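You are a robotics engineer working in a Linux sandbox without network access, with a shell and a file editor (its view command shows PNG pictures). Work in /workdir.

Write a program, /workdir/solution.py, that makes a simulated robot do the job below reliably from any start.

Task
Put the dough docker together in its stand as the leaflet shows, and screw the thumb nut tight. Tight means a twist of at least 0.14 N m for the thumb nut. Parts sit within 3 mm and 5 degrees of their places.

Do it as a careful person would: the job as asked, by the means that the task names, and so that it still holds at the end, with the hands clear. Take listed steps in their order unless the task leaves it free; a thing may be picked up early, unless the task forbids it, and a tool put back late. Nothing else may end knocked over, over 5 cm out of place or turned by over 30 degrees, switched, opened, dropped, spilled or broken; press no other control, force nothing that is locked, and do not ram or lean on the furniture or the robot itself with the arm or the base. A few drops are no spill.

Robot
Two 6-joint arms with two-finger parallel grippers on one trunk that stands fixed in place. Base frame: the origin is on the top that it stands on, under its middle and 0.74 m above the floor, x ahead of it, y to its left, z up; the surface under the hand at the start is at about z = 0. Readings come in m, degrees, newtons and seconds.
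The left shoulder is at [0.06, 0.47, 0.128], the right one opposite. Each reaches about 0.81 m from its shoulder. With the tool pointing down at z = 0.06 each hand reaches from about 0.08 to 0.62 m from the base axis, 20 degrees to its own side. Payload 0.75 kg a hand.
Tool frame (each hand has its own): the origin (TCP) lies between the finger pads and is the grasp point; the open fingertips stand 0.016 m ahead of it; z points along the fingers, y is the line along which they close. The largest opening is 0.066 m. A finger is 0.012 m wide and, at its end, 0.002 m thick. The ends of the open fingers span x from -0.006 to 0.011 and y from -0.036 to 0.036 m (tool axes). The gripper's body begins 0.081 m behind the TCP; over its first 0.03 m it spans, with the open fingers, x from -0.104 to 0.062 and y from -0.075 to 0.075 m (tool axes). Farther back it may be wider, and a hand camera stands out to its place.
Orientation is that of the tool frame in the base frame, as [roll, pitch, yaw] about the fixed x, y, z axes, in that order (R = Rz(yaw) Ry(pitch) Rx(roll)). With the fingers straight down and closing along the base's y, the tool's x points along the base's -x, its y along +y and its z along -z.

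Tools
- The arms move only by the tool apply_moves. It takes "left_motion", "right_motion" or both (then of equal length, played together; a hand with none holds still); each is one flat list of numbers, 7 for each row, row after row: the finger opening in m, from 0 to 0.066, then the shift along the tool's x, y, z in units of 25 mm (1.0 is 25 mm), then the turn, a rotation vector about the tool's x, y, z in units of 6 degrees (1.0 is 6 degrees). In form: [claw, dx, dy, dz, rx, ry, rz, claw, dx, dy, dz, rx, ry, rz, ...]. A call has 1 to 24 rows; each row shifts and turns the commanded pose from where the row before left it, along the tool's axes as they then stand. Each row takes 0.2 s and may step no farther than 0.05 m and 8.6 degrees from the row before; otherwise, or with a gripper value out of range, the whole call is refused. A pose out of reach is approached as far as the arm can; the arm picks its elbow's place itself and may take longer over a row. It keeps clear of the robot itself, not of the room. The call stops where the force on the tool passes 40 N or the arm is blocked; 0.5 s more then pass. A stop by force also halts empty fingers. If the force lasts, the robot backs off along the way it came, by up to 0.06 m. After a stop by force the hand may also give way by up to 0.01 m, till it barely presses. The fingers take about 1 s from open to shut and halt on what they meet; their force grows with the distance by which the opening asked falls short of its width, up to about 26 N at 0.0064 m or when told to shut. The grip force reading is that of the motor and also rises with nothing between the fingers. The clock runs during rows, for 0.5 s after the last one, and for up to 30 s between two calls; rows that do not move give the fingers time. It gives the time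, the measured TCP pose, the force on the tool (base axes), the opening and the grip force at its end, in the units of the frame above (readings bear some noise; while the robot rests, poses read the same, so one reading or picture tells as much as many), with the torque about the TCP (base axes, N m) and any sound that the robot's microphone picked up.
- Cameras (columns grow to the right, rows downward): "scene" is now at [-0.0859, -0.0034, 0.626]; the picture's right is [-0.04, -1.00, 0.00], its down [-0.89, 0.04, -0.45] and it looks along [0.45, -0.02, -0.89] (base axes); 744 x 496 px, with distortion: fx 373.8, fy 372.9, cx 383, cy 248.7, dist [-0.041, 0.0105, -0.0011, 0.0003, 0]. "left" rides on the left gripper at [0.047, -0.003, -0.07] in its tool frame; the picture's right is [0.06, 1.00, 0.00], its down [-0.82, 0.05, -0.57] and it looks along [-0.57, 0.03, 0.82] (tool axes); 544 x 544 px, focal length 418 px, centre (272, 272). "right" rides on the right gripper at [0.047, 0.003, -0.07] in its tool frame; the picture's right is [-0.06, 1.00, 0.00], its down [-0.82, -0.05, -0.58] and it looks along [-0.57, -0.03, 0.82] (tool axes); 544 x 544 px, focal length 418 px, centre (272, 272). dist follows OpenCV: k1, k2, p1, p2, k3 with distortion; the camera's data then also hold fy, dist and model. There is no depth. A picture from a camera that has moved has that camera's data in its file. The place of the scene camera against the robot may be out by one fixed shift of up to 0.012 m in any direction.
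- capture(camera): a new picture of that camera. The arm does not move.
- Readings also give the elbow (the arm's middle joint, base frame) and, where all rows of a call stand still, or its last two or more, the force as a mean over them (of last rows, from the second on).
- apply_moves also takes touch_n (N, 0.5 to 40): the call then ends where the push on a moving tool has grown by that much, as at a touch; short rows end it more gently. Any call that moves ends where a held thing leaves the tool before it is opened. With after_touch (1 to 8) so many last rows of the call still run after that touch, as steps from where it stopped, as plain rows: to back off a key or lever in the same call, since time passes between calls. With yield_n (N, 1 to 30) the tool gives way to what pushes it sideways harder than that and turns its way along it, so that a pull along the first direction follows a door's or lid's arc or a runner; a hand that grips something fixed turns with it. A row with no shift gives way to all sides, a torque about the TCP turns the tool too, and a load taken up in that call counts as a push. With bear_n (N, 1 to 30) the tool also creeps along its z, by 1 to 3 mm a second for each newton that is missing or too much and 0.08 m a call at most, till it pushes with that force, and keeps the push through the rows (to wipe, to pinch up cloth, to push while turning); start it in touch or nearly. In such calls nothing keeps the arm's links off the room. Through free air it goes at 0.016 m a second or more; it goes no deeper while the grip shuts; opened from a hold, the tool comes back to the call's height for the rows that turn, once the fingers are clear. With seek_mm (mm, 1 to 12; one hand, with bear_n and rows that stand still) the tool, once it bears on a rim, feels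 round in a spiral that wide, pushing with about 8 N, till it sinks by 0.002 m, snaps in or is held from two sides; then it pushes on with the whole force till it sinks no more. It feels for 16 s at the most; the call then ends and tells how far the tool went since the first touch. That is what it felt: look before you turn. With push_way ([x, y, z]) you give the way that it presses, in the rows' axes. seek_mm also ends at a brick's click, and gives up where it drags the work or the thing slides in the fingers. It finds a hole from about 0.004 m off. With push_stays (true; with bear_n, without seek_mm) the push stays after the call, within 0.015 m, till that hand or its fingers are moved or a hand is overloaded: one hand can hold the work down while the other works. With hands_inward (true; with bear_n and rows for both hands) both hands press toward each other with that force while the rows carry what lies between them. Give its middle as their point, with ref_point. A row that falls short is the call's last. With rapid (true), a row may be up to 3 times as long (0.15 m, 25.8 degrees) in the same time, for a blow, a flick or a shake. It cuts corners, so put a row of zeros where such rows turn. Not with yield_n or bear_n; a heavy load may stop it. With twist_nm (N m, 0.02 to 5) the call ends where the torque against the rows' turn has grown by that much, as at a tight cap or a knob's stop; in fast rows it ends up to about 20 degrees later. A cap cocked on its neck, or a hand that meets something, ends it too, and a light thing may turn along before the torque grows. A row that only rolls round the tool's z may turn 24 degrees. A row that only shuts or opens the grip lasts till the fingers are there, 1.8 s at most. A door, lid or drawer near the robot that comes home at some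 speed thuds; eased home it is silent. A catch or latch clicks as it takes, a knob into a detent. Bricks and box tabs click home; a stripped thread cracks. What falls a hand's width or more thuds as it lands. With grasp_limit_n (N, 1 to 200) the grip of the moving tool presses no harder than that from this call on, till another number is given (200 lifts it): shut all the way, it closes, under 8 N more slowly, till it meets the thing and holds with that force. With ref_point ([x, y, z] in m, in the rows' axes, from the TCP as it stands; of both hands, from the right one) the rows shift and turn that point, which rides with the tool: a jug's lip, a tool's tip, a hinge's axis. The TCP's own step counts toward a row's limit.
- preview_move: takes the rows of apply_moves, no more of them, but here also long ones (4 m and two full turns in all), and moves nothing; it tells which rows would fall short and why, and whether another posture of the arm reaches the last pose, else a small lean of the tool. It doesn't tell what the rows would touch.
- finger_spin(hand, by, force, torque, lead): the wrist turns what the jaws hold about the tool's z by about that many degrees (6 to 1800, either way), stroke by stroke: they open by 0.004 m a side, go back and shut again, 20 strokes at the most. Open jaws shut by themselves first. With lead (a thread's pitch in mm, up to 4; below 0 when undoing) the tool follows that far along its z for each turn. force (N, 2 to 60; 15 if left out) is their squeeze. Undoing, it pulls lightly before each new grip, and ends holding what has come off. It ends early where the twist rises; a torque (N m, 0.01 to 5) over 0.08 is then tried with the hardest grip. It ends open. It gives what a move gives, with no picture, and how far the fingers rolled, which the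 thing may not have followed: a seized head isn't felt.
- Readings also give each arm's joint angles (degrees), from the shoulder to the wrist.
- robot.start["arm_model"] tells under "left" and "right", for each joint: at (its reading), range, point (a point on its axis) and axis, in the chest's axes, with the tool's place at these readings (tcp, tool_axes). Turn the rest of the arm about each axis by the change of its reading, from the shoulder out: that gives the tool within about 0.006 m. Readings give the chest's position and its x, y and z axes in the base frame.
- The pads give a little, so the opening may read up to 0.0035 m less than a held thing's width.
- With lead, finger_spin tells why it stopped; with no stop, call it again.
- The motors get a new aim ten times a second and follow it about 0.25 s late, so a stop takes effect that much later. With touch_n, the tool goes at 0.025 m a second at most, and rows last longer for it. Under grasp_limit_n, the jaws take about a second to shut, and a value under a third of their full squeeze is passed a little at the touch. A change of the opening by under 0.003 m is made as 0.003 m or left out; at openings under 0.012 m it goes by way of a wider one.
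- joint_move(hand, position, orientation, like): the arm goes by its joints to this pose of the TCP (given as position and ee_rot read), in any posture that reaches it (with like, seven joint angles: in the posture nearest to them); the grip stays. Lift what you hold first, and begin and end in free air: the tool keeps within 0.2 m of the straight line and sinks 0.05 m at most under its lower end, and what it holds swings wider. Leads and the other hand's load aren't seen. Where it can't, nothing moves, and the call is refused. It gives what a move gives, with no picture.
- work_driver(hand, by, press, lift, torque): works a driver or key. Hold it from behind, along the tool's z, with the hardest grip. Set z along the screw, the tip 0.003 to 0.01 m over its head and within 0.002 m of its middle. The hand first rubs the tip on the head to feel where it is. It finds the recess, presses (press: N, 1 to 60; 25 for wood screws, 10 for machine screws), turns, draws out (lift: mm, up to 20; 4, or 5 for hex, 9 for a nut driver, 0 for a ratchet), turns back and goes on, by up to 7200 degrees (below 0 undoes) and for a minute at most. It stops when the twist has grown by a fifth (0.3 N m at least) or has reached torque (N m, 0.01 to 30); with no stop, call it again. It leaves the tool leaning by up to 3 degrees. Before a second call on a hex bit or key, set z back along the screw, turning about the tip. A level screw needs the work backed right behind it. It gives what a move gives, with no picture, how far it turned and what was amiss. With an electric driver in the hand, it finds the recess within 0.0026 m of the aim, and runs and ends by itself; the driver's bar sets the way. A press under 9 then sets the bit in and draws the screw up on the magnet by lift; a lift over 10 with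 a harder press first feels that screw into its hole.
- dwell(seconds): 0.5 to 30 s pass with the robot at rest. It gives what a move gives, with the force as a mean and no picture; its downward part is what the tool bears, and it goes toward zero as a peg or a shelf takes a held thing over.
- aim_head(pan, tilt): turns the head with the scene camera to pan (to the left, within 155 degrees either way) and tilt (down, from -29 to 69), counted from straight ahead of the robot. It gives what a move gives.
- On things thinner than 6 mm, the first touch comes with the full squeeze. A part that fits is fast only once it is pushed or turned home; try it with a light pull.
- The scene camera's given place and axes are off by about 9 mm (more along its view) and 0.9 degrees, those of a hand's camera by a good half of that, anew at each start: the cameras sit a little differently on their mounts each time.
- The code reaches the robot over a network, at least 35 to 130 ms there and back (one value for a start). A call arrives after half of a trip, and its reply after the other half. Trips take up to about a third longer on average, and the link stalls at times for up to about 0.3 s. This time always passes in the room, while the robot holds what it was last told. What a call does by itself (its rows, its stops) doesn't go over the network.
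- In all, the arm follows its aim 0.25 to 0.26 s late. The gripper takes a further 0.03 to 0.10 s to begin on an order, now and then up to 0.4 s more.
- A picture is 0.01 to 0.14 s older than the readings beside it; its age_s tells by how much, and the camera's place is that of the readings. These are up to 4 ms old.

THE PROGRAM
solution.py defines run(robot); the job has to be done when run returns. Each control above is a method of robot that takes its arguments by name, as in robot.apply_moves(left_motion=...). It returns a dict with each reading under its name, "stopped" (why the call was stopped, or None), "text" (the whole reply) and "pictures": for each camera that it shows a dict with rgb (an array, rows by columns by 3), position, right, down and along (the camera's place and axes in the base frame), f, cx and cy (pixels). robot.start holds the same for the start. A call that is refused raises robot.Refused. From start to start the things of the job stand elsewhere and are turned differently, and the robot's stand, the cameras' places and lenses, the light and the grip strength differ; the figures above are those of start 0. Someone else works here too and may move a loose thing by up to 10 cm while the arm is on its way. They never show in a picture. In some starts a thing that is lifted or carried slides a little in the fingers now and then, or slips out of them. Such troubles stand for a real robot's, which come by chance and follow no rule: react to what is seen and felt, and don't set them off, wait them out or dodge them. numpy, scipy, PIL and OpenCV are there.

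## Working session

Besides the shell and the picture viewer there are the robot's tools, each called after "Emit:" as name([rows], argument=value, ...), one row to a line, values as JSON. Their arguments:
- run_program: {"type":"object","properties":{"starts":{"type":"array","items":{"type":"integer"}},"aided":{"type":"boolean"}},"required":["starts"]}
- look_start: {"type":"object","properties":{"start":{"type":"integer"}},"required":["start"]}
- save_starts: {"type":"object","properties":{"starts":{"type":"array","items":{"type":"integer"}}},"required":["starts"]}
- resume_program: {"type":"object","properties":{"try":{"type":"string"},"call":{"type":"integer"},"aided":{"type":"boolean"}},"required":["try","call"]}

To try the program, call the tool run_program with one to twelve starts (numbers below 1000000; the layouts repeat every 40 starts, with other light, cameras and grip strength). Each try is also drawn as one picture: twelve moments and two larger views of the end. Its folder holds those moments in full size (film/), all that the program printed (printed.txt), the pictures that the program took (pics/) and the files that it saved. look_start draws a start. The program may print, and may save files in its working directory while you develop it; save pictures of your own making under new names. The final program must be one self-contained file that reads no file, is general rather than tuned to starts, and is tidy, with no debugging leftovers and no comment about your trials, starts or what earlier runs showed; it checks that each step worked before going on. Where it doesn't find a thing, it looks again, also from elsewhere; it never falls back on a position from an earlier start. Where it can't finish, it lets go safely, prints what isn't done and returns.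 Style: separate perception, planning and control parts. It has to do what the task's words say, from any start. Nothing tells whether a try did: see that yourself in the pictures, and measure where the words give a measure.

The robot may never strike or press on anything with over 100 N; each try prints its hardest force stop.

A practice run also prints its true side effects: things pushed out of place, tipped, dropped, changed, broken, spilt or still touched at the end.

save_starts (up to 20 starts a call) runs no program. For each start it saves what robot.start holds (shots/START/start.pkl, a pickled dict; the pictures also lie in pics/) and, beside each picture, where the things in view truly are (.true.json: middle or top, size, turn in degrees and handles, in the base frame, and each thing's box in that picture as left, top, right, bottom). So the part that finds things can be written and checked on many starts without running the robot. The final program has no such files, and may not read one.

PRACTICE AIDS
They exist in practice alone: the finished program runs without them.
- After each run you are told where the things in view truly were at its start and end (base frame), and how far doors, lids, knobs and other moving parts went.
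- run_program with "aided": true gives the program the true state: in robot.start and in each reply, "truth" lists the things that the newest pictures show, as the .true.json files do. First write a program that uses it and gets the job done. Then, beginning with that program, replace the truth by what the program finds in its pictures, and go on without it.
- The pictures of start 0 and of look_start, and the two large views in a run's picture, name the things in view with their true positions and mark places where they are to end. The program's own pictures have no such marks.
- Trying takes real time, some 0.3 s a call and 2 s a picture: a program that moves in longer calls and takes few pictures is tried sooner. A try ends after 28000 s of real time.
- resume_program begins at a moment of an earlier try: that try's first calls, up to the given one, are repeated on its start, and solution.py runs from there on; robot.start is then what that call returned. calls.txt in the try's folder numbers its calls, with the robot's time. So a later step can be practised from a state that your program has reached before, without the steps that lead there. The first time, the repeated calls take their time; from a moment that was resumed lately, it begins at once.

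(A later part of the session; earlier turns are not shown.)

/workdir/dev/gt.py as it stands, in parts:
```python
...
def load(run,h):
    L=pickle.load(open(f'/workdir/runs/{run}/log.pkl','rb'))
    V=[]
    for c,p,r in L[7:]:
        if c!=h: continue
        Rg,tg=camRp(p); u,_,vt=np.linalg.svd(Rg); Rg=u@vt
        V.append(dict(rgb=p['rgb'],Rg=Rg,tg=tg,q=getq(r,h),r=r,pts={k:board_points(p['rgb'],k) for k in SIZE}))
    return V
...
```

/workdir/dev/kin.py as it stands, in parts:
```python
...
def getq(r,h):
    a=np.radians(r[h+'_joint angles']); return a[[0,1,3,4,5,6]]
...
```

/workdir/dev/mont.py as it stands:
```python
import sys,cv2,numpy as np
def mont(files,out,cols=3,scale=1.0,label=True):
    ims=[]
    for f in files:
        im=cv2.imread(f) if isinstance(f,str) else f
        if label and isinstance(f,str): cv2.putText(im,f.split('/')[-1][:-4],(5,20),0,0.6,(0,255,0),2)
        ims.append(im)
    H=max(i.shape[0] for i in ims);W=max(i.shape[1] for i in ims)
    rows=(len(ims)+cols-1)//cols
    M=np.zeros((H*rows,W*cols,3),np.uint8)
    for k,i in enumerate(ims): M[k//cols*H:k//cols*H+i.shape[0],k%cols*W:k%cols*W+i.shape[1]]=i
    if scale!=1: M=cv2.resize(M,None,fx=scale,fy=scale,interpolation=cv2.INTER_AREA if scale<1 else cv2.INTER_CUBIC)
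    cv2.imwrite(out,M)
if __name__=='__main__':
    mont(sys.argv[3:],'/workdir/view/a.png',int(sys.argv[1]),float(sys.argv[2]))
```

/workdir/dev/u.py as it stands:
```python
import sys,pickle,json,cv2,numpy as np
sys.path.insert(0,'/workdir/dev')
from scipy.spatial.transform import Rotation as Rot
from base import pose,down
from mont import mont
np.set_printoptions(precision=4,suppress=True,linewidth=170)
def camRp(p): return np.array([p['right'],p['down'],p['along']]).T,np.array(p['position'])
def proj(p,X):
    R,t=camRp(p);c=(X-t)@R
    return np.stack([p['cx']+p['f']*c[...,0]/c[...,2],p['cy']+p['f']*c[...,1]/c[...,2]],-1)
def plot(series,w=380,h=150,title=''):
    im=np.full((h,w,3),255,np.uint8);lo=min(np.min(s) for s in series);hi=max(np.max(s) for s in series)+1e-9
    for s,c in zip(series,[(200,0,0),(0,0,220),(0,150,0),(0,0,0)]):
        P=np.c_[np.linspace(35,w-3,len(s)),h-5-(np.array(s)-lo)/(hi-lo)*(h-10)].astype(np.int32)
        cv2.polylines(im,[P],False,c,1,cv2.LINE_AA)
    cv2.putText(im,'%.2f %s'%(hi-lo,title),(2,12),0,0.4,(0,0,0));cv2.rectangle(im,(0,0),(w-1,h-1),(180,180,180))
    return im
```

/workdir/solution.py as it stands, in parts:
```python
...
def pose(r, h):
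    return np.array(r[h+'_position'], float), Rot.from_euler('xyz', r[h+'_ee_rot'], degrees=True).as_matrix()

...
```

View /workdir/view/a.png

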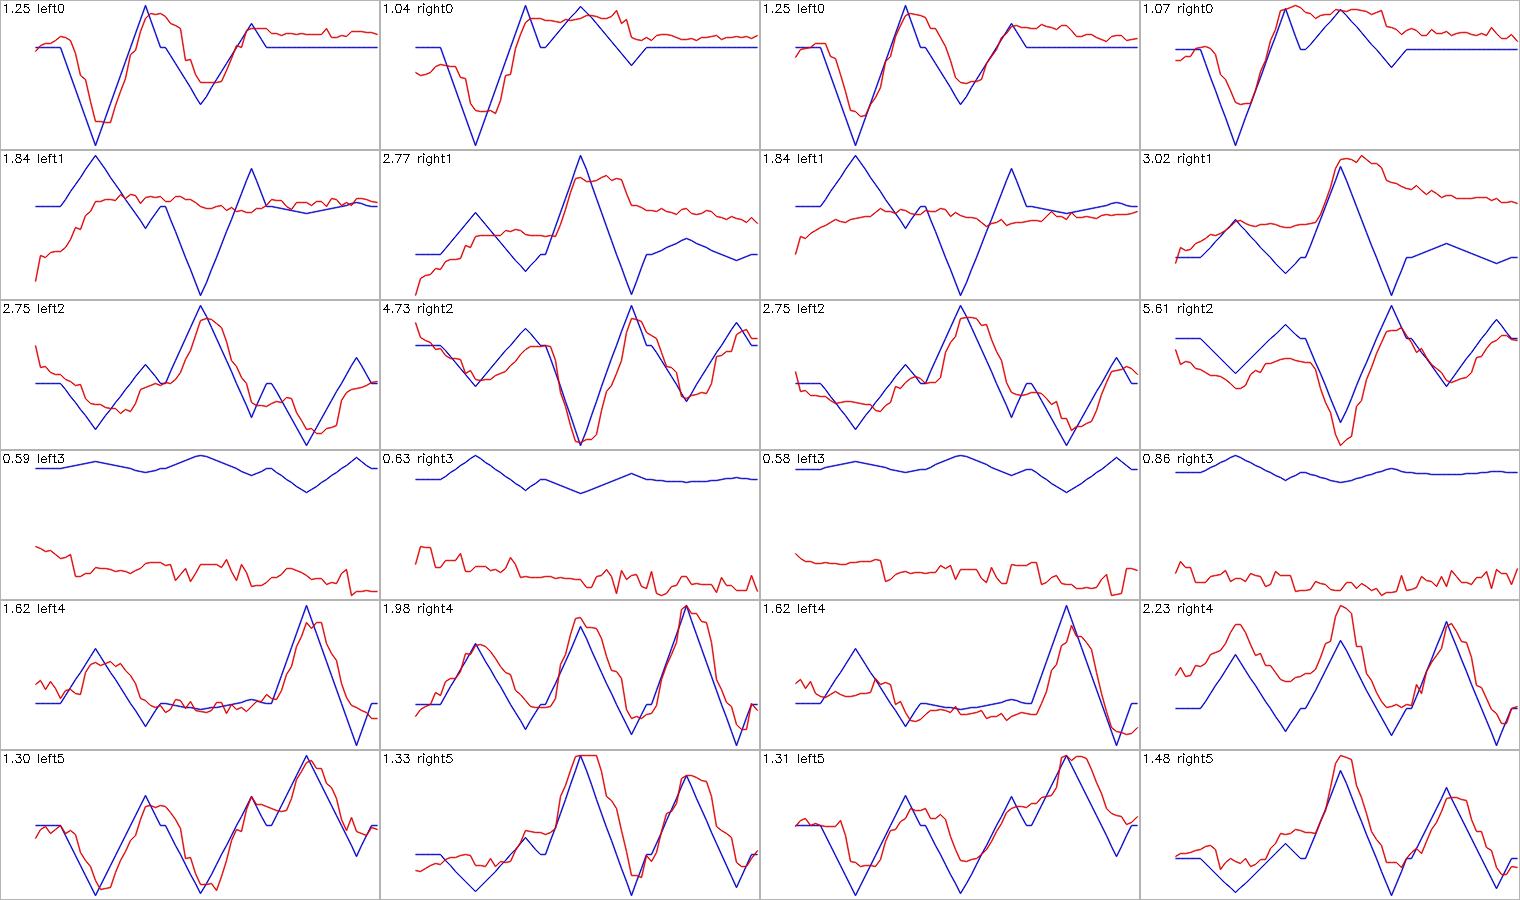

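```bash
mkdir -p /workdir/dev/src && cd /workdir && cat > dev/src/10_geometry.py <<'EOF'
import itertools
import math

import cv2
import numpy as np
from scipy.spatial.transform import Rotation

MM = 0.001
DEG = math.pi / 180
EX, EY, EZ = np.eye(3)


# =============================================================================
# Geometry
# =============================================================================

def unit(v):
    v = np.asarray(v, float)
    return v / (np.linalg.norm(v, axis=-1, keepdims=True) + 1e-12)


def rot(v):
    """Rotation matrix of a rotation vector."""
    return cv2.Rodrigues(np.asarray(v, float))[0]


def rotvec(R):
    return Rotation.from_matrix(R).as_rotvec()


def angle_between(a, b):
    return math.acos(np.clip(unit(a) @ unit(b), -1, 1))


def heading(angle):
    return np.array([math.cos(angle), math.sin(angle), 0.0])


def wrap(angle, period=2 * math.pi):
    return (angle + period / 2) % period - period / 2


def turn_onto(a, b):
    """The smallest rotation that takes direction a to direction b."""
    return rot(unit(np.cross(a, b)) * angle_between(a, b))


class Pose:
    """A rigid frame. `a @ b` chains frames, `a @ points` maps points out of a."""

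    def __init__(self, p=(0, 0, 0), R=None):
        self.p = np.array(p, float)
        self.R = np.eye(3) if R is None else R

    def __matmul__(self, other):
        if isinstance(other, Pose):
            return Pose(self.p + self.R @ other.p, self.R @ other.R)
        return np.asarray(other, float) @ self.R.T + self.p

    @property
    def inv(self):
        return Pose(-self.R.T @ self.p, self.R.T)

    @property
    def axis(self):
        return self.R[:, 2]

    def shifted(self, d):
        return Pose(self.p + d, self.R)

    def nudged(self, x):
        """Turned by x[:3] about its own origin and shifted by x[3:], in the outer axes."""
        return Pose(self.p + x[3:], rot(x[:3]) @ self.R)


def flat_pose(x, y, yaw, z=0.0):
    return Pose((x, y, z), rot(EZ * yaw))


def tool_attitude(camera_heading, lean):
    """Fingers down and closing level, with the camera's side towards a heading.

    A positive lean swings the fingers towards the camera's side, which brings
    the camera over the fingertips.
    """
    return rot(EZ * camera_heading) @ np.diag([1.0, -1.0, -1.0]) @ rot(EY * lean)


def least_squares_step(residuals, x, prior_sigma, prior_mean=0.0, scale=1.0):
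    """One robust Gauss-Newton step on pixel residuals, with Gaussian priors."""
    r = residuals(x)
    J = np.array([(residuals(x + d) - r) / 1e-6 for d in np.eye(len(x)) * 1e-6]).T
    weight = 1 / (1 + (r / scale) ** 2) / scale ** 2
    prior = 1 / np.asarray(prior_sigma, float) ** 2
    H = J.T @ (J * weight[:, None]) + np.diag(prior)
    return x - np.linalg.solve(H, J.T @ (weight * r) + prior * (x - prior_mean))


EOF
cat > dev/src/20_kinematics.py <<'EOF'
# =============================================================================
# The robot's build
# =============================================================================

HANDS = ("left", "right")
SHOULDER = np.array([0.06, 0.47, 0.128])            # the left one; the right is its mirror image
UPPER_ARM = np.array([0.06, 0.0, 0.3])
FOREARM = 0.3
WRIST_TO_TCP = 0.2
MIRROR = np.diag([1.0, -1.0, 1.0])
# The first joint meets the robot's body at 76.4 degrees, long before its own stop.
JOINT_LOW = np.array([-20, -95, 25, -170, 15, -170]) * DEG
JOINT_HIGH = np.array([75.6, 68, 174, 170, 124, 170]) * DEG
MAX_GAP = 0.066
CAMERA_MOUNT = {
    "left": Pose((0.0473, -0.00285, -0.0699), rot(np.array([-28.08, -26.42, 83.62]) * DEG)),
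    "right": Pose((0.0473, 0.00285, -0.0699), rot(np.array([-26.88, -28.50, 90.21]) * DEG)),
}


def chain(hand, q):
    """Joint axes, points on them, and the tool's pose."""
    swivel = rot(EZ * -q[0])
    upper = swivel @ rot(EY * q[1])
    fore = upper @ rot(EY * q[2])
    rolled = fore @ rot(EZ * -q[3])
    tool = rolled @ rot(EY * q[4]) @ rot(EZ * -q[5])
    elbow = SHOULDER + upper @ UPPER_ARM
    wrist = elbow + FOREARM * fore[:, 2]
    axes = np.array([-EZ, swivel[:, 1], swivel[:, 1], -fore[:, 2], rolled[:, 1], -tool[:, 2]])
    points = np.array([SHOULDER, SHOULDER, elbow, wrist, wrist, wrist])
    tcp = wrist + WRIST_TO_TCP * tool[:, 2]
    if hand == "right":
        return -axes @ MIRROR, points @ MIRROR, Pose(MIRROR @ tcp, MIRROR @ tool @ MIRROR)
    return axes, points, Pose(tcp, tool)


def forward(hand, q):
    return chain(hand, q)[2]


def inverse(hand, pose):
    """The elbow-up joint angles of a tool pose, or None beyond the arm's length."""
    p, R = (pose.p, pose.R) if hand == "left" else (MIRROR @ pose.p, MIRROR @ pose.R @ MIRROR)
    wrist = p - WRIST_TO_TCP * R[:, 2] - SHOULDER
    upper, offset = np.linalg.norm(UPPER_ARM), math.atan2(UPPER_ARM[0], UPPER_ARM[2])
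    cosine = (wrist @ wrist - upper ** 2 - FOREARM ** 2) / (2 * upper * FOREARM)
    if abs(cosine) > 1:
        return None
    bend = math.acos(cosine)
    swivel = math.atan2(-wrist[1], wrist[0])
    lift = (math.atan2(math.hypot(wrist[0], wrist[1]), wrist[2]) - offset
            - math.atan2(FOREARM * math.sin(bend), upper + FOREARM * cosine))
    W = (rot(EZ * -swivel) @ rot(EY * (lift + bend + offset))).T @ R
    return np.array([swivel, lift, bend + offset, -math.atan2(W[1, 2], W[0, 2]),
                     math.acos(np.clip(W[2, 2], -1, 1)), -math.atan2(W[2, 1], -W[2, 0])])


EOF
cat dev/src/10_geometry.py dev/src/20_kinematics.py > solution.py && cat >> solution.py <<'EOF'
import pickle, time
def rd(r, h): return Pose(r[h+'_position'], Rotation.from_euler('xyz', r[h+'_ee_rot'], degrees=True).as_matrix())
def row(a, b, g): d = a.inv @ b; return [g, *(d.p/0.025), *(rotvec(d.R)/6/DEG)]
def run(robot):
    rng = np.random.default_rng(0); log = []; mounts = []
    t0 = time.time()
    for h, sg in (('left', 1), ('right', -1)):
        P = Pose([0.2, 0.25*sg, 0.3], tool_attitude(math.pi, 0))
        r = robot.joint_move(hand=h, position=list(P.p), orientation=list(Rotation.from_matrix(P.R).as_euler('xyz', degrees=True)))
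        print(r['time_s'], r[h+'_position'], r[h+'_ee_rot'], r[h+'_joint angles'], r['text'][-200:] if h == 'left' else '')
    for h, sg in (('left', 1), ('right', -1)):
        cmd = inverse(h, Pose([0.2, 0.25*sg, 0.3], tool_attitude(math.pi, 0)))
        for k, P in enumerate((Pose([0.18, 0.06, 0.22], tool_attitude(math.pi+40*sg*DEG, 30*DEG)), Pose([0.1, 0.22*sg, 0.12], tool_attitude(math.pi, 30*DEG)), Pose([0.2, 0.25*sg, 0.3], tool_attitude(math.pi, 0)))):
            q = inverse(h, P)
            n = 16
            qs = [cmd+(q-cmd)*i/n for i in range(n+1)]
            r = robot.apply_moves(**{h+'_motion': [float(x) for a, b in zip(qs, qs[1:]) for x in row(forward(h, a), forward(h, b), 0.066)]}); cmd = q
            if k == 2: break
            for i in range(28):
                q0 = inverse(h, rd(r, h))
                new = q0 + rng.uniform(-1, 1, 6)*np.array([0.6, 2.0, 0.9, 0.7, 0.6, 0.6])*DEG - 0.3*(q0-q)
                hold = i % 2 * 2
                r = robot.apply_moves(**{h+'_motion': [float(x) for x in row(forward(h, cmd), forward(h, new), 0.066)+[0.066,0,0,0,0,0,0]*hold]})
                log.append((h, k, hold, cmd, new, q0, inverse(h, rd(r, h)), 'out of reach' in r['text'])); cmd = new
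            robot.dwell(seconds=4); p = robot.capture(camera=h)['pictures'][h]; r = robot.dwell(seconds=0.5)
            C = rd(r, h).inv @ Pose(p['position'], np.array([p['right'], p['down'], p['along']]).T)
            print(h, (C.p*1000).round(2), (rotvec(C.R)/DEG).round(2))
    pickle.dump(log, open('mlog.pkl', 'wb'))
    print('real', t0, time.time()-t0)
EOF
```

```text
(no output)
```

Emit:
run_program(starts=[1,2,3,4])

```text
start 1: the program ran to its end; ended at 166 s after 132 calls; force stops 0; side effects: none; picture: runs/010_start1/film.png
truly, at the start (base frame, m): end bush middle [0.096, -0.175, 0.013], turned 79.0 degrees; pin wheel middle [0.002, 0.264, 0.014], turned 75.0 degrees; spacer ring middle [0.186, -0.296, 0.013], turned 94.0 degrees; pin wheel middle [0.083, 0.272, 0.014], turned -21.0 degrees; spacer ring middle [0.051, -0.302, 0.013], turned 172.0 degrees; pin wheel middle [0.117, 0.193, 0.014], turned -90.0 degrees; spacer ring middle [0.051, -0.183, 0.013], turned 143.0 degrees; pin wheel middle [0.162, 0.287, 0.014], turned -90.0 degrees; spacer ring middle [0.05, -0.225, 0.013], turned 66.0 degrees; pin wheel middle [0.201, 0.205, 0.014], turned 83.0 degrees; end bush middle [-0.01, -0.265, 0.013], turned -68.0 degrees; thumb nut middle [0.145, -0.283, 0.017], turned 0.0 degrees; dough docker leaflet middle [0.388, -0.065, 0.133], turned -94.0 degrees; docker handle middle [0.167, -0.024, 0.084], turned -90.0 degrees; docker stand middle [0.167, -0.01, 0.045], turned -90.0 degrees; blue wheel board middle [0.117, 0.24, 0.004], turned -90.0 degrees
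truly, at the end (base frame, m): end bush middle [0.096, -0.175, 0.013], turned 79.0 degrees; pin wheel middle [0.002, 0.264, 0.014], turned 75.0 degrees; spacer ring middle [0.186, -0.296, 0.013], turned 94.0 degrees; pin wheel middle [0.083, 0.272, 0.014], turned -21.0 degrees; spacer ring middle [0.051, -0.302, 0.013], turned 172.0 degrees; pin wheel middle [0.117, 0.193, 0.014], turned -90.0 degrees; spacer ring middle [0.051, -0.183, 0.013], turned 143.0 degrees; pin wheel middle [0.162, 0.287, 0.014], turned -90.0 degrees; spacer ring middle [0.05, -0.225, 0.013], turned 66.0 degrees; pin wheel middle [0.201, 0.205, 0.014], turned 83.0 degrees; end bush middle [-0.01, -0.265, 0.013], turned -68.0 degrees; thumb nut middle [0.145, -0.283, 0.017], turned 0.0 degrees; yellow parts board middle [0.108, -0.238, 0.004], turned -88.0 degrees; blue wheel board middle [0.117, 0.24, 0.004], turned -90.0 degrees; docker handle middle [0.167, -0.024, 0.084], turned -90.0 degrees; dough docker leaflet middle [0.388, -0.065, 0.133], turned -94.0 degrees
1.1 [0.2035, 0.2455, 0.294] [179.1, -0.5, -180.0] [57.4, -15.7, 0.0, 94.0, 0.0, 102.7, 57.4] , 0.0, 47.7, 0.0, 110.2, 60.7]
right_elbow: [0.143, -0.32, 0.3809]
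chest position: [-0.0001, -0.0002, 0.128]
chest axes: [[1.0, 0.0, 0.0], [0.0, 1.0, 0.0], [0.0, 0.0, 1.0]]
head pan, tilt: [8.6, 71.7]
2.9 [0.2021, -0.2459, 0.294] [-178.8, -0.7, 179.8] [57.6, -15.6, 0.0, 94.0, 0.0, 103.1, 57.8] 
left [ 47.34  -2.92 -70.6 ] [-28.13 -26.48  83.61]
left [ 47.3   -3.04 -69.97] [-28.11 -26.41  83.57]
right [ 46.97   3.82 -69.5 ] [-26.89 -28.48  90.15]
right [ 46.42   3.25 -69.74] [-26.86 -28.55  90.19]
real 1798270367.1797457 213.67689204216003

start 2: the program ran to its end; ended at 160 s after 132 calls; force stops 0; side effects: docker frame tipped; picture: runs/010_start2/film.png
truly, at the start (base frame, m): end bush middle [0.214, -0.292, 0.013], turned 121.0 degrees; pin wheel middle [0.023, 0.208, 0.014], turned -147.0 degrees; spacer ring middle [0.014, -0.327, 0.01], turned 2.0 degrees; pin wheel middle [0.072, 0.287, 0.014], turned -90.0 degrees; spacer ring middle [0.107, -0.159, 0.01], turned 20.0 degrees; pin wheel middle [0.122, 0.165, 0.014], turned 171.0 degrees; spacer ring middle [0.05, -0.242, 0.013], turned -118.0 degrees; pin wheel middle [0.162, 0.287, 0.014], turned -90.0 degrees; spacer ring middle [0.101, -0.314, 0.013], turned -22.0 degrees; pin wheel middle [0.205, 0.193, 0.014], turned -90.0 degrees; end bush middle [0.145, -0.265, 0.013], turned -16.0 degrees; thumb nut middle [0.179, -0.211, 0.017], turned -15.0 degrees; dough docker leaflet middle [0.387, 0.092, 0.133], turned -89.0 degrees; docker handle middle [0.167, -0.025, 0.084], turned -90.0 degrees; docker stand middle [0.167, -0.01, 0.045], turned -90.0 degrees; yellow parts board middle [0.107, -0.24, 0.004], turned -90.0 degrees
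truly, at the end (base frame, m): end bush middle [0.214, -0.292, 0.013], turned 121.0 degrees; pin wheel middle [0.023, 0.208, 0.014], turned -147.0 degrees; spacer ring middle [0.014, -0.327, 0.01], turned 2.0 degrees; pin wheel middle [0.072, 0.287, 0.014], turned -90.0 degrees; spacer ring middle [0.107, -0.159, 0.01], turned 20.0 degrees; pin wheel middle [0.122, 0.165, 0.014], turned 171.0 degrees; spacer ring middle [0.05, -0.242, 0.013], turned -118.0 degrees; pin wheel middle [0.162, 0.287, 0.014], turned -90.0 degrees; spacer ring middle [0.101, -0.314, 0.013], turned -22.0 degrees; pin wheel middle [0.205, 0.193, 0.014], turned -90.0 degrees; end bush middle [0.145, -0.265, 0.013], turned -16.0 degrees; thumb nut middle [0.179, -0.211, 0.017], turned -15.0 degrees; yellow parts board middle [0.107, -0.24, 0.004], turned -90.0 degrees; blue wheel board middle [0.117, 0.24, 0.004], turned -90.0 degrees; dough docker leaflet middle [0.387, 0.092, 0.133], turned -89.0 degrees; docker stand middle [0.167, -0.01, 0.045], turned -90.0 degrees
1.9 [0.2013, 0.2461, 0.2949] [178.9, -0.6, 179.9] [57.8, -15.8, 0.0, 93.9, 0.0, 103.1, 57.6]  0.0, 64.2, 0.1, 104.7, 50.6]
right_elbow: [0.136, -0.3781, 0.41]
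chest position: [0.0001, -0.0001, 0.1278]
chest axes: [[1.0, 0.0, 0.0], [0.0, 1.0, 0.0], [0.0, 0.0, 1.0]]
head pan, tilt: [-2.0, 68.8]
3.3 [0.2035, -0.2468, 0.2942] [-178.9, -0.8, 179.8] [57.2, -15.7, 0.0, 94.0, 0.2, 103.0, 57.4] 
left [ 47.07  -2.66 -70.33] [-28.01 -26.52  83.62]
left [ 47.09  -2.92 -70.08] [-28.13 -26.48  83.61]
right [ 48.13   3.32 -68.71] [-26.95 -28.59  90.23]
right [ 47.34   4.02 -68.59] [-26.87 -28.64  90.21]
real 1798270368.4539142 198.89778590202332

start 3: the program ran to its end; ended at 166 s after 132 calls; force stops 0; side effects: docker frame tipped; picture: runs/010_start3/film.png
truly, at the start (base frame, m): end bush middle [0.187, -0.264, 0.013], turned 92.0 degrees; pin wheel middle [0.057, 0.223, 0.014], turned -84.0 degrees; spacer ring middle [0.215, -0.32, 0.011], turned 37.0 degrees; pin wheel middle [0.279, 0.188, 0.014], turned 96.0 degrees; spacer ring middle [0.03, -0.217, 0.013], turned -132.0 degrees; pin wheel middle [0.145, 0.216, 0.014], turned -90.0 degrees; spacer ring middle [0.097, -0.235, 0.013], turned 154.0 degrees; pin wheel middle [0.212, 0.287, 0.014], turned -90.0 degrees; spacer ring middle [0.263, -0.278, 0.013], turned -19.0 degrees; pin wheel middle [0.024, 0.302, 0.011], turned -131.0 degrees; end bush middle [0.015, -0.157, 0.009], turned 44.0 degrees; thumb nut middle [0.011, -0.31, 0.013], turned 79.0 degrees; dough docker leaflet middle [0.434, 0.01, 0.133], turned -87.0 degrees; docker handle middle [0.217, -0.025, 0.084], turned -90.0 degrees; yellow parts board middle [0.157, -0.24, 0.004], turned -90.0 degrees; docker stand middle [0.217, -0.01, 0.045], turned -90.0 degrees
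truly, at the end (base frame, m): end bush middle [0.187, -0.264, 0.013], turned 92.0 degrees; pin wheel middle [0.057, 0.223, 0.014], turned -84.0 degrees; spacer ring middle [0.215, -0.32, 0.011], turned 37.0 degrees; pin wheel middle [0.279, 0.188, 0.014], turned 96.0 degrees; spacer ring middle [0.03, -0.217, 0.013], turned -132.0 degrees; pin wheel middle [0.145, 0.216, 0.014], turned -90.0 degrees; spacer ring middle [0.097, -0.235, 0.013], turned 154.0 degrees; pin wheel middle [0.212, 0.287, 0.014], turned -90.0 degrees; spacer ring middle [0.263, -0.278, 0.013], turned -19.0 degrees; pin wheel middle [0.024, 0.302, 0.011], turned -131.0 degrees; end bush middle [0.015, -0.157, 0.009], turned 44.0 degrees; thumb nut middle [0.011, -0.31, 0.013], turned 79.0 degrees; docker handle middle [0.218, -0.115, 0.07], turned -90.0 degrees; yellow parts board middle [0.157, -0.24, 0.004], turned -90.0 degrees; blue wheel board middle [0.167, 0.24, 0.004], turned -90.0 degrees; docker stand middle [0.217, -0.01, 0.045], turned -90.0 degrees
1.5 [0.2027, 0.2469, 0.294] [178.7, -0.8, 179.9] [57.4, -15.6, 0.0, 93.9, 0.0, 103.2, 57.3] .3, 0.0, 72.8, 0.1, 102.3, 49.7]
right_elbow: [0.116, -0.4041, 0.4208]
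chest position: [-0.0, 0.0001, 0.128]
chest axes: [[1.0, 0.0, 0.0], [0.0, 1.0, 0.0], [0.0, 0.0, 1.0]]
head pan, tilt: [5.9, 65.0]
2.7 [0.2037, -0.2457, 0.2939] [-179.0, -0.7, 180.0] [57.3, -15.6, 0.0, 93.9, 0.1, 102.9, 57.3] 
left [ 47.38  -2.9  -70.07] [-28.16 -26.47  83.68]
left [ 47.05  -3.19 -70.07] [-28.15 -26.36  83.71]
right [ 47.32   3.74 -69.78] [-26.86 -28.55  90.25]
right [ 46.29   3.46 -69.37] [-26.92 -28.51  90.26]
real 1798270367.1146998 211.26699090003967

start 4: the program ran to its end; ended at 161 s after 132 calls; force stops 0; side effects: docker frame tipped; picture: runs/010_start4/film.png
truly, at the start (base frame, m): end bush middle [0.193, -0.174, 0.013], turned -126.0 degrees; pin wheel middle [-0.002, 0.179, 0.014], turned 59.0 degrees; spacer ring middle [0.028, -0.166, 0.01], turned -109.0 degrees; pin wheel middle [0.155, 0.282, 0.014], turned -110.0 degrees; spacer ring middle [-0.011, -0.201, 0.013], turned -20.0 degrees; pin wheel middle [0.083, 0.149, 0.014], turned 70.0 degrees; spacer ring middle [0.149, -0.325, 0.01], turned 120.0 degrees; pin wheel middle [-0.013, 0.291, 0.014], turned 85.0 degrees; spacer ring middle [0.204, -0.328, 0.01], turned -179.0 degrees; pin wheel middle [0.228, 0.2, 0.014], turned -62.0 degrees; end bush middle [0.01, -0.282, 0.013], turned -88.0 degrees; thumb nut middle [0.048, -0.231, 0.017], turned 156.0 degrees; dough docker leaflet middle [0.389, 0.045, 0.133], turned -90.0 degrees; docker handle middle [0.167, -0.025, 0.084], turned -90.0 degrees; docker stand middle [0.167, -0.01, 0.045], turned -90.0 degrees; yellow parts board middle [0.109, -0.244, 0.004], turned -88.0 degrees
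truly, at the end (base frame, m): end bush middle [0.193, -0.174, 0.013], turned -126.0 degrees; pin wheel middle [-0.002, 0.179, 0.014], turned 59.0 degrees; spacer ring middle [0.028, -0.166, 0.01], turned -109.0 degrees; pin wheel middle [0.155, 0.282, 0.014], turned -110.0 degrees; spacer ring middle [-0.011, -0.201, 0.013], turned -20.0 degrees; pin wheel middle [0.083, 0.149, 0.014], turned 70.0 degrees; spacer ring middle [0.149, -0.325, 0.01], turned 120.0 degrees; pin wheel middle [-0.013, 0.291, 0.014], turned 85.0 degrees; spacer ring middle [0.204, -0.328, 0.01], turned -179.0 degrees; pin wheel middle [0.228, 0.2, 0.014], turned -62.0 degrees; end bush middle [0.01, -0.282, 0.013], turned -88.0 degrees; thumb nut middle [0.048, -0.231, 0.017], turned 156.0 degrees; yellow parts board middle [0.109, -0.244, 0.004], turned -88.0 degrees; blue wheel board middle [0.121, 0.234, 0.004], turned -89.0 degrees; dough docker leaflet middle [0.389, 0.045, 0.133], turned -90.0 degrees; docker stand middle [0.167, -0.01, 0.045], turned -90.0 degrees
1.7 [0.2021, 0.2464, 0.2942] [178.7, -0.9, 179.8] [57.5, -15.6, 0.0, 93.9, 0.1, 103.3, 57.3] 0.0, 71.9, 0.0, 102.6, 49.8]
right_elbow: [0.119, -0.4001, 0.4198]
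chest position: [-0.0002, 0.0001, 0.1281]
chest axes: [[1.0, 0.0, 0.0], [0.0, 1.0, 0.0], [0.0, 0.0, 1.0]]
head pan, tilt: [9.4, 68.8]
3.0 [0.2038, -0.2458, 0.2946] [-179.1, -0.5, -180.0] [57.4, -15.7, 0.0, 93.9, 0.0, 102.9, 57.3] 
left [ 47.44  -2.79 -70.4 ] [-28.06 -26.51  83.7 ]
left [ 47.08  -3.09 -69.86] [-28.19 -26.39  83.73]
right [ 46.83   3.93 -69.48] [-26.88 -28.47  90.35]
right [ 46.21   3.31 -69.94] [-26.93 -28.54  90.35]
real 1798270366.45717 208.8345217704773
```

```bash
cd /workdir/runs/010_start3/film; python3 /workdir/dev/mont.py 4 0.5 *.png
```

```text
(no output)
```

View /workdir/view/a.png

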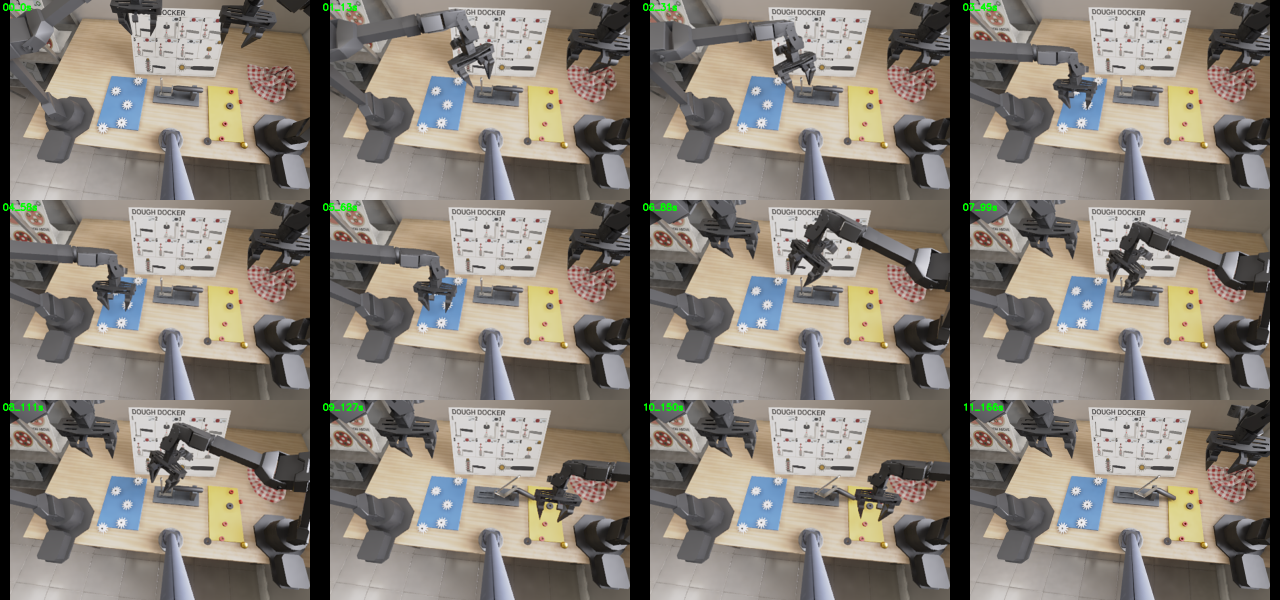

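```bash
cd /workdir
python3 -c "
import sys;sys.path.insert(0,'dev')
from u import *
D=[]
for s in (1,2,3,4): D+=[(s,)+x for x in pickle.load(open(f'runs/010_start{s}/mlog.pkl','rb'))]
print(sum(d[-1] for d in D))
rows=[]
for h,k in (('left',0),('right',0),('left',1),('right',1)):
    ims=[]
    for j in range(6):
        im=np.full((230,250,3),255,np.uint8);S=[0.7,2.5,1.2,0.9,0.8,0.8][j]
        cv2.line(im,(125,0),(125,230),(200,200,200));cv2.line(im,(0,115),(250,115),(200,200,200));cv2.line(im,(10,230),(240,0),(200,200,200))
        for s,hh,kk,hold,c0,c1,q0,q1,_ in D:
            if (hh,kk)!=(h,k):continue
            x=np.degrees(c1-q0)[j];y=np.degrees(q1-q0)[j]
            cv2.circle(im,(int(125+x/S*115),int(115-y/S*115)),2,[(255,0,0),(0,0,255),(0,160,0),(0,0,0)][s-1],-1 if hold else 1)
        cv2.putText(im,f'{h}{k} j{j} +-{S}',(2,12),0,0.45,(0,0,0));cv2.rectangle(im,(0,0),(249,229),(0,0,0));ims.append(im)
    rows.append(np.hstack(ims))
cv2.imwrite('view/a.png',np.vstack(rows))
"
```

```text
0
```

View /workdir/view/a.png

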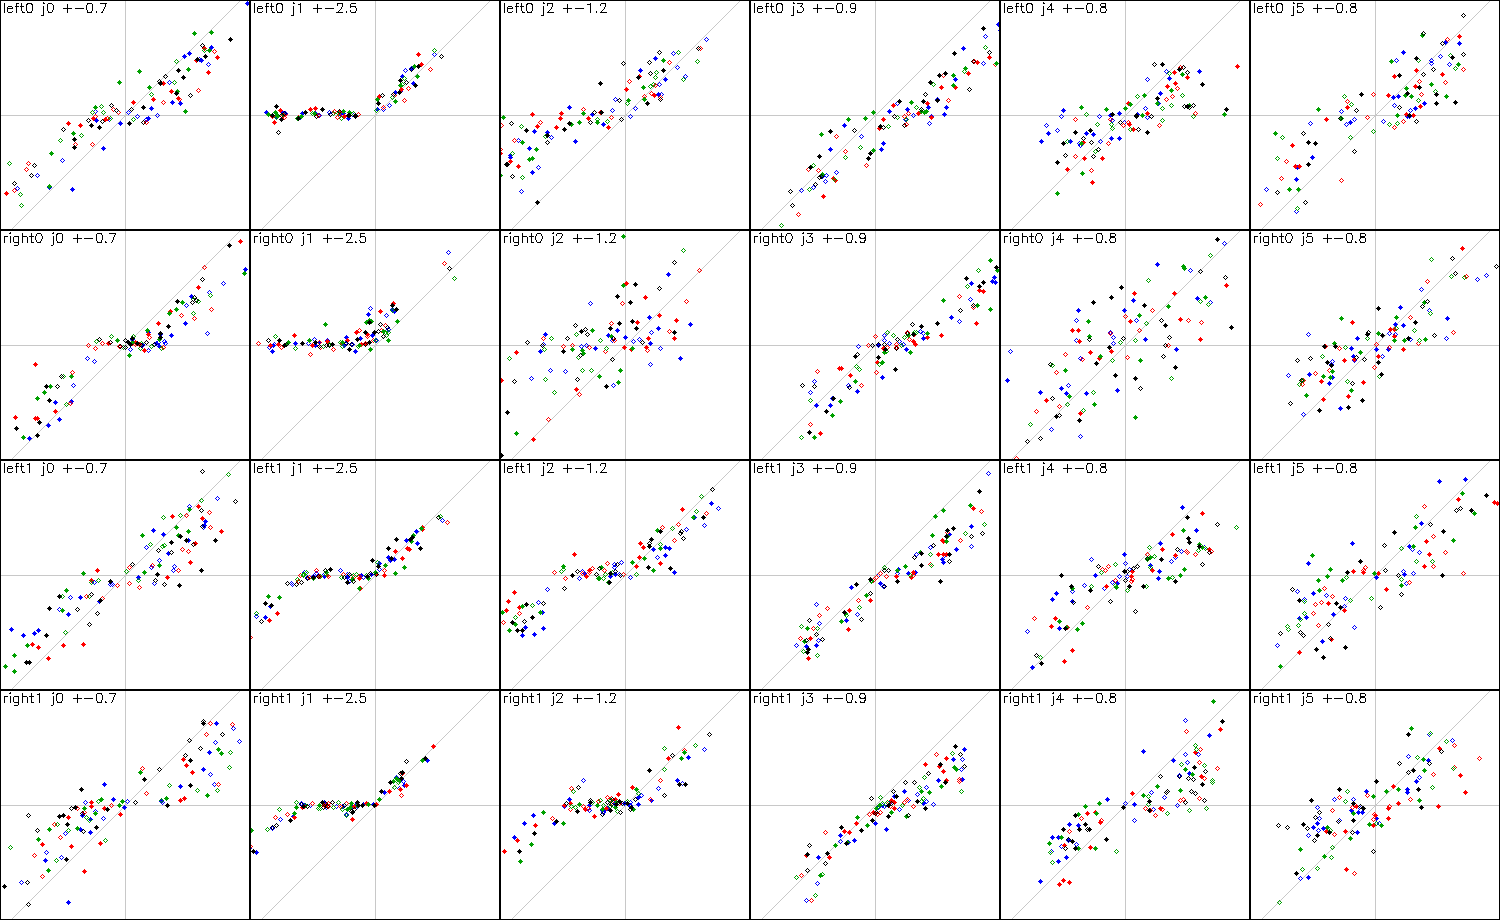

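```bash
cd /workdir && python3 -c "
import sys;sys.path.insert(0,'dev')
from u import *
from scipy.optimize import least_squares
D=[]
for s in (1,2,3,4): D+=[(s,)+x for x in pickle.load(open(f'runs/010_start{s}/mlog.pkl','rb'))]
for h,k in (('left',0),('right',0),('left',1),('right',1)):
  for j in range(6):
    d=[x for x in D if x[1:3]==(h,k)]
    e=np.degrees([x[5][j]-x[6][j] for x in d]);dc=np.degrees([x[5][j]-x[4][j] for x in d]);y=np.degrees([x[7][j]-x[6][j] for x in d]);S=np.array([x[0]-1 for x in d])
    def f(p,full):
        ee=e+full*(p[3]*np.tanh(dc/0.1)+p[4]*dc+np.r_[0,p[5:8]][S])
        return p[2]*(np.maximum(ee-p[1],0)+np.minimum(ee-p[0],0))-y
    a=least_squares(f,[-0.2,0.1,1,0,0,0,0,0],args=(0,));b=least_squares(f,a.x,args=(1,))
    print(h,k,j,a.x[:3].round(2),'%.3f'%a.fun.std(),'|',b.x.round(2),'%.3f'%b.fun.std())
# same commands in different starts: correlation of the residuals
d=[[x for x in D if x[0]==s and x[1:3]==('left',1)] for s in (1,2,3,4)]
print(np.degrees([[x[7][0]-x[5][0] for x in dd] for dd in d]).round(2)[:,:16])
"
```

```text
left 0 0 [-0.15  0.09  0.88] 0.089 | [-0.07  0.12  0.85 -0.01 -0.01  0.03  0.09  0.07] 0.085
left 0 1 [-2.2  -0.09  0.94] 0.117 | [-2.16 -0.13  0.93 -0.07  0.03 -0.05  0.03 -0.01] 0.114
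left 0 2 [-0.42 -0.33  0.54] 0.179 | [-0.36 -0.2   0.56  0.03 -0.02  0.17  0.06  0.13] 0.176
left 0 3 [0.13 0.29 0.85] 0.115 | [ 0.16  0.3   0.85 -0.06  0.08 -0.02  0.04  0.05] 0.110
left 0 4 [ 0.34 -0.22  0.27] 0.122 | [ 0.25 -0.3   0.28 -0.01  0.05 -0.14 -0.09 -0.1 ] 0.119
left 0 5 [-0.12  0.07  0.85] 0.169 | [-0.18  0.11  0.81  0.08  0.   -0.02  0.03 -0.03] 0.166
right 0 0 [-0.11  0.17  0.97] 0.077 | [-0.04  0.23  0.96 -0.01  0.03  0.1   0.08  0.1 ] 0.070
right 0 1 [-2.66 -0.39  0.82] 0.182 | [-2.59 -0.59  0.86 -0.12 -0.03  0.05 -0.22 -0.13] 0.168
right 0 2 [-0.37 -0.24  0.53] 0.329 | [-0.25 -0.    0.47 -0.24  0.59  0.08  0.37  0.35] 0.312
right 0 3 [0.13 0.25 0.77] 0.106 | [ 0.14  0.25  1.01 -0.   -0.19 -0.02 -0.03  0.03] 0.101
right 0 4 [-0.09  0.08  0.74] 0.223 | [-0.17 -0.06  0.67 -0.02  0.1  -0.09 -0.13 -0.16] 0.218
right 0 5 [-0.03  0.01  0.63] 0.145 | [-0.01 -0.01  0.44  0.02  0.34 -0.01  0.03  0.01] 0.141
left 1 0 [-0.03  0.06  0.75] 0.112 | [-0.05  0.01  0.72 -0.1   0.26 -0.09  0.06 -0.08] 0.100
left 1 1 [-1.49 -0.04  0.85] 0.134 | [-1.58 -0.01  0.85  0.1  -0.03 -0.14 -0.03  0.05] 0.126
left 1 2 [-0.53 -0.03  0.75] 0.121 | [-0.34  0.07  0.88 -0.09 -0.03  0.26  0.18  0.11] 0.101
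left 1 3 [0.11 0.24 0.8 ] 0.099 | [ 0.12  0.25  0.84  0.   -0.05  0.    0.04 -0.  ] 0.097
left 1 4 [-0.01  0.14  0.65] 0.120 | [-0.09  0.04  0.77 -0.1   0.07 -0.12 -0.15 -0.09] 0.115
left 1 5 [-0.04  0.04  0.67] 0.169 | [-0.25  0.1   0.85  0.14 -0.17 -0.13  0.   -0.17] 0.159
right 1 0 [-0.08  0.05  0.65] 0.125 | [-0.1   0.2   0.74  0.05 -0.02  0.06 -0.    0.13] 0.119
right 1 1 [-1.65 -0.04  0.91] 0.115 | [-1.59  0.02  1.26  0.02 -0.11 -0.04  0.08  0.08] 0.103
right 1 2 [-0.59  0.04  0.81] 0.104 | [-0.56  0.06  0.85  0.01 -0.03  0.14  0.03 -0.02] 0.099
right 1 3 [0.08 0.27 0.86] 0.095 | [ 0.14  0.31  0.87 -0.02  0.02  0.07  0.03  0.08] 0.091
right 1 4 [-0.03  0.17  0.74] 0.137 | [-0.1   0.09  0.87 -0.1   0.1  -0.11 -0.06 -0.1 ] 0.131
right 1 5 [-0.04 -0.01  0.6 ] 0.150 | [-0.1  -0.02  0.7  -0.11  0.3  -0.18 -0.06  0.06] 0.138
[[-0.19 -0.18 -0.25  0.13  0.02 -0.18  0.03  0.19  0.02  0.36  0.04  0.25  0.19  0.01 -0.1  -0.1 ]
 [-0.13 -0.32 -0.2  -0.17 -0.08 -0.32  0.02 -0.04 -0.23  0.08 -0.3  -0.05 -0.01 -0.13 -0.29  0.07]
 [-0.01 -0.09 -0.06  0.16  0.13  0.01  0.16  0.08  0.03  0.17  0.03  0.17  0.01 -0.03 -0.02  0.13]
 [ 0.16 -0.09 -0.05  0.27  0.09 -0.16 -0.06  0.05 -0.23  0.07 -0.14  0.26  0.08 -0.11 -0.23 -0.19]]
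```

```bash
cd /workdir && python3 -c "
import sys;sys.path.insert(0,'dev')
from u import *;from kin import *
for run in ('007_start0','007_start9'):
  L=pickle.load(open(f'runs/{run}/log.pkl','rb'))
  for h in ('left','right'):
    A=[];b=[];Rr=[];Pp=[]
    for c,p,r in L:
        if c!=h: continue
        t,Q=pose(r,h);Rc,tc=camRp(p)
        A.append(np.c_[Q,np.eye(3)]);b.append(tc-t);Rr.append(np.degrees(Rot.from_matrix(Q.T@Rc).as_rotvec()));Pp.append(chain(h,getq(r,h))[2]-t)
    x=np.linalg.lstsq(np.vstack(A),np.concatenate(b),rcond=None)[0]
    e=(np.vstack(A)@x-np.concatenate(b)).reshape(-1,3)*1000
    print(run,h,(x*1000).round(2),e.std(0).round(2),np.mean(Rr,0).round(2),np.std(Rr,0).round(2),'fk-read',(np.mean(Pp,0)*1000).round(2))
    if h=='right': print(e.round(1).T)
"
```

```text
007_start0 left [ 47.24  -2.84 -70.03  -0.16   0.13  -0.09] [0.15 0.16 0.21] [-28.06 -26.41  83.61] [0.04 0.05 0.04] fk-read [ 0.14 -0.31 -0.21]
007_start0 right [ 47.35   2.79 -70.15  -0.38  -0.82  -0.7 ] [0.13 0.25 0.31] [-26.9  -28.49  90.19] [0.07 0.06 0.05] fk-read [ 0.11  0.27 -0.29]
[[-0.   0.2 -0.2 -0.  -0.1 -0.3  0.   0.  -0.1  0.1 -0.1 -0.1 -0.  -0.1  0.2  0.2  0.1  0.1  0.2  0.   0.1 -0.1  0. ]
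 [-0.3  0.1  0.2 -0.  -0.1 -0.1  0.3  0.5  0.  -0.1  0.3 -0.2 -0.1 -0.1 -0.1  0.1  0.2  0.1  0.1 -0.3  0.1 -0.8  0.2]
 [ 0.  -0.  -0.2 -0.   0.1  0.  -0.   0.2  0.   0.2 -0.1 -0.1  0.3 -0.1  0.1  0.  -0.  -0.1  0.  -0.2 -0.7  1.1 -0.5]]
007_start9 left [ 47.31  -2.82 -70.02  -0.12  -0.23  -0.15] [0.12 0.13 0.18] [-28.12 -26.46  83.69] [0.06 0.05 0.04] fk-read [ 0.18 -0.42 -0.15]
007_start9 right [ 47.26   2.78 -69.98   1.19  -0.42  -0.68] [0.11 0.16 0.35] [-26.91 -28.56  90.24] [0.08 0.07 0.05] fk-read [ 0.11  0.34 -0.29]
[[-0.  -0.2  0.1  0.   0.1 -0.1  0.  -0.1 -0.2  0.   0.3 -0.1 -0.1 -0.   0.  -0.   0.2 -0.2  0.2 -0.   0.  -0.1  0. ]
 [ 0.2  0.1  0.2 -0.1 -0.2 -0.1  0.1 -0.  -0.1 -0.  -0.1  0.1 -0.1  0.2 -0.2 -0.  -0.1 -0.1 -0.2  0.4  0.2  0.  -0.2]
 [-0.1  0.2  0.1 -0.   0.2  0.4 -0.2  0.2  0.4  0.3 -0.1  0.   0.1 -0.   0.1  0.  -0.2 -0.3  0.1 -0.1 -1.4  0.3  0.1]]
```

```bash
cd /workdir
python3 -c "
import sys;sys.path.insert(0,'dev')
from u import *
tiles={k:[] for k in ('thumb nut','end bush','spacer ring','pin wheel')}
for s in range(40):
    d=pickle.load(open(f'shots/{s}/start.pkl','rb'));im=d['pictures']['scene']['rgb']
    T=json.load(open(f'shots/{s}/pics/000_scene.true.json'))['things']
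    for k in tiles:
        c=sorted([t for t in T if t['name']==k],key=lambda t:-t['tilt'])[0];b=c['box'];x,y=(b[0]+b[2])//2,(b[1]+b[3])//2
        tiles[k].append(cv2.resize(im[y-18:y+18,x-18:x+18,::-1],(75,75),interpolation=cv2.INTER_CUBIC))
mont(sum(tiles.values(),[]),'view/a.png',20)
"
```

```text
(no output)
```

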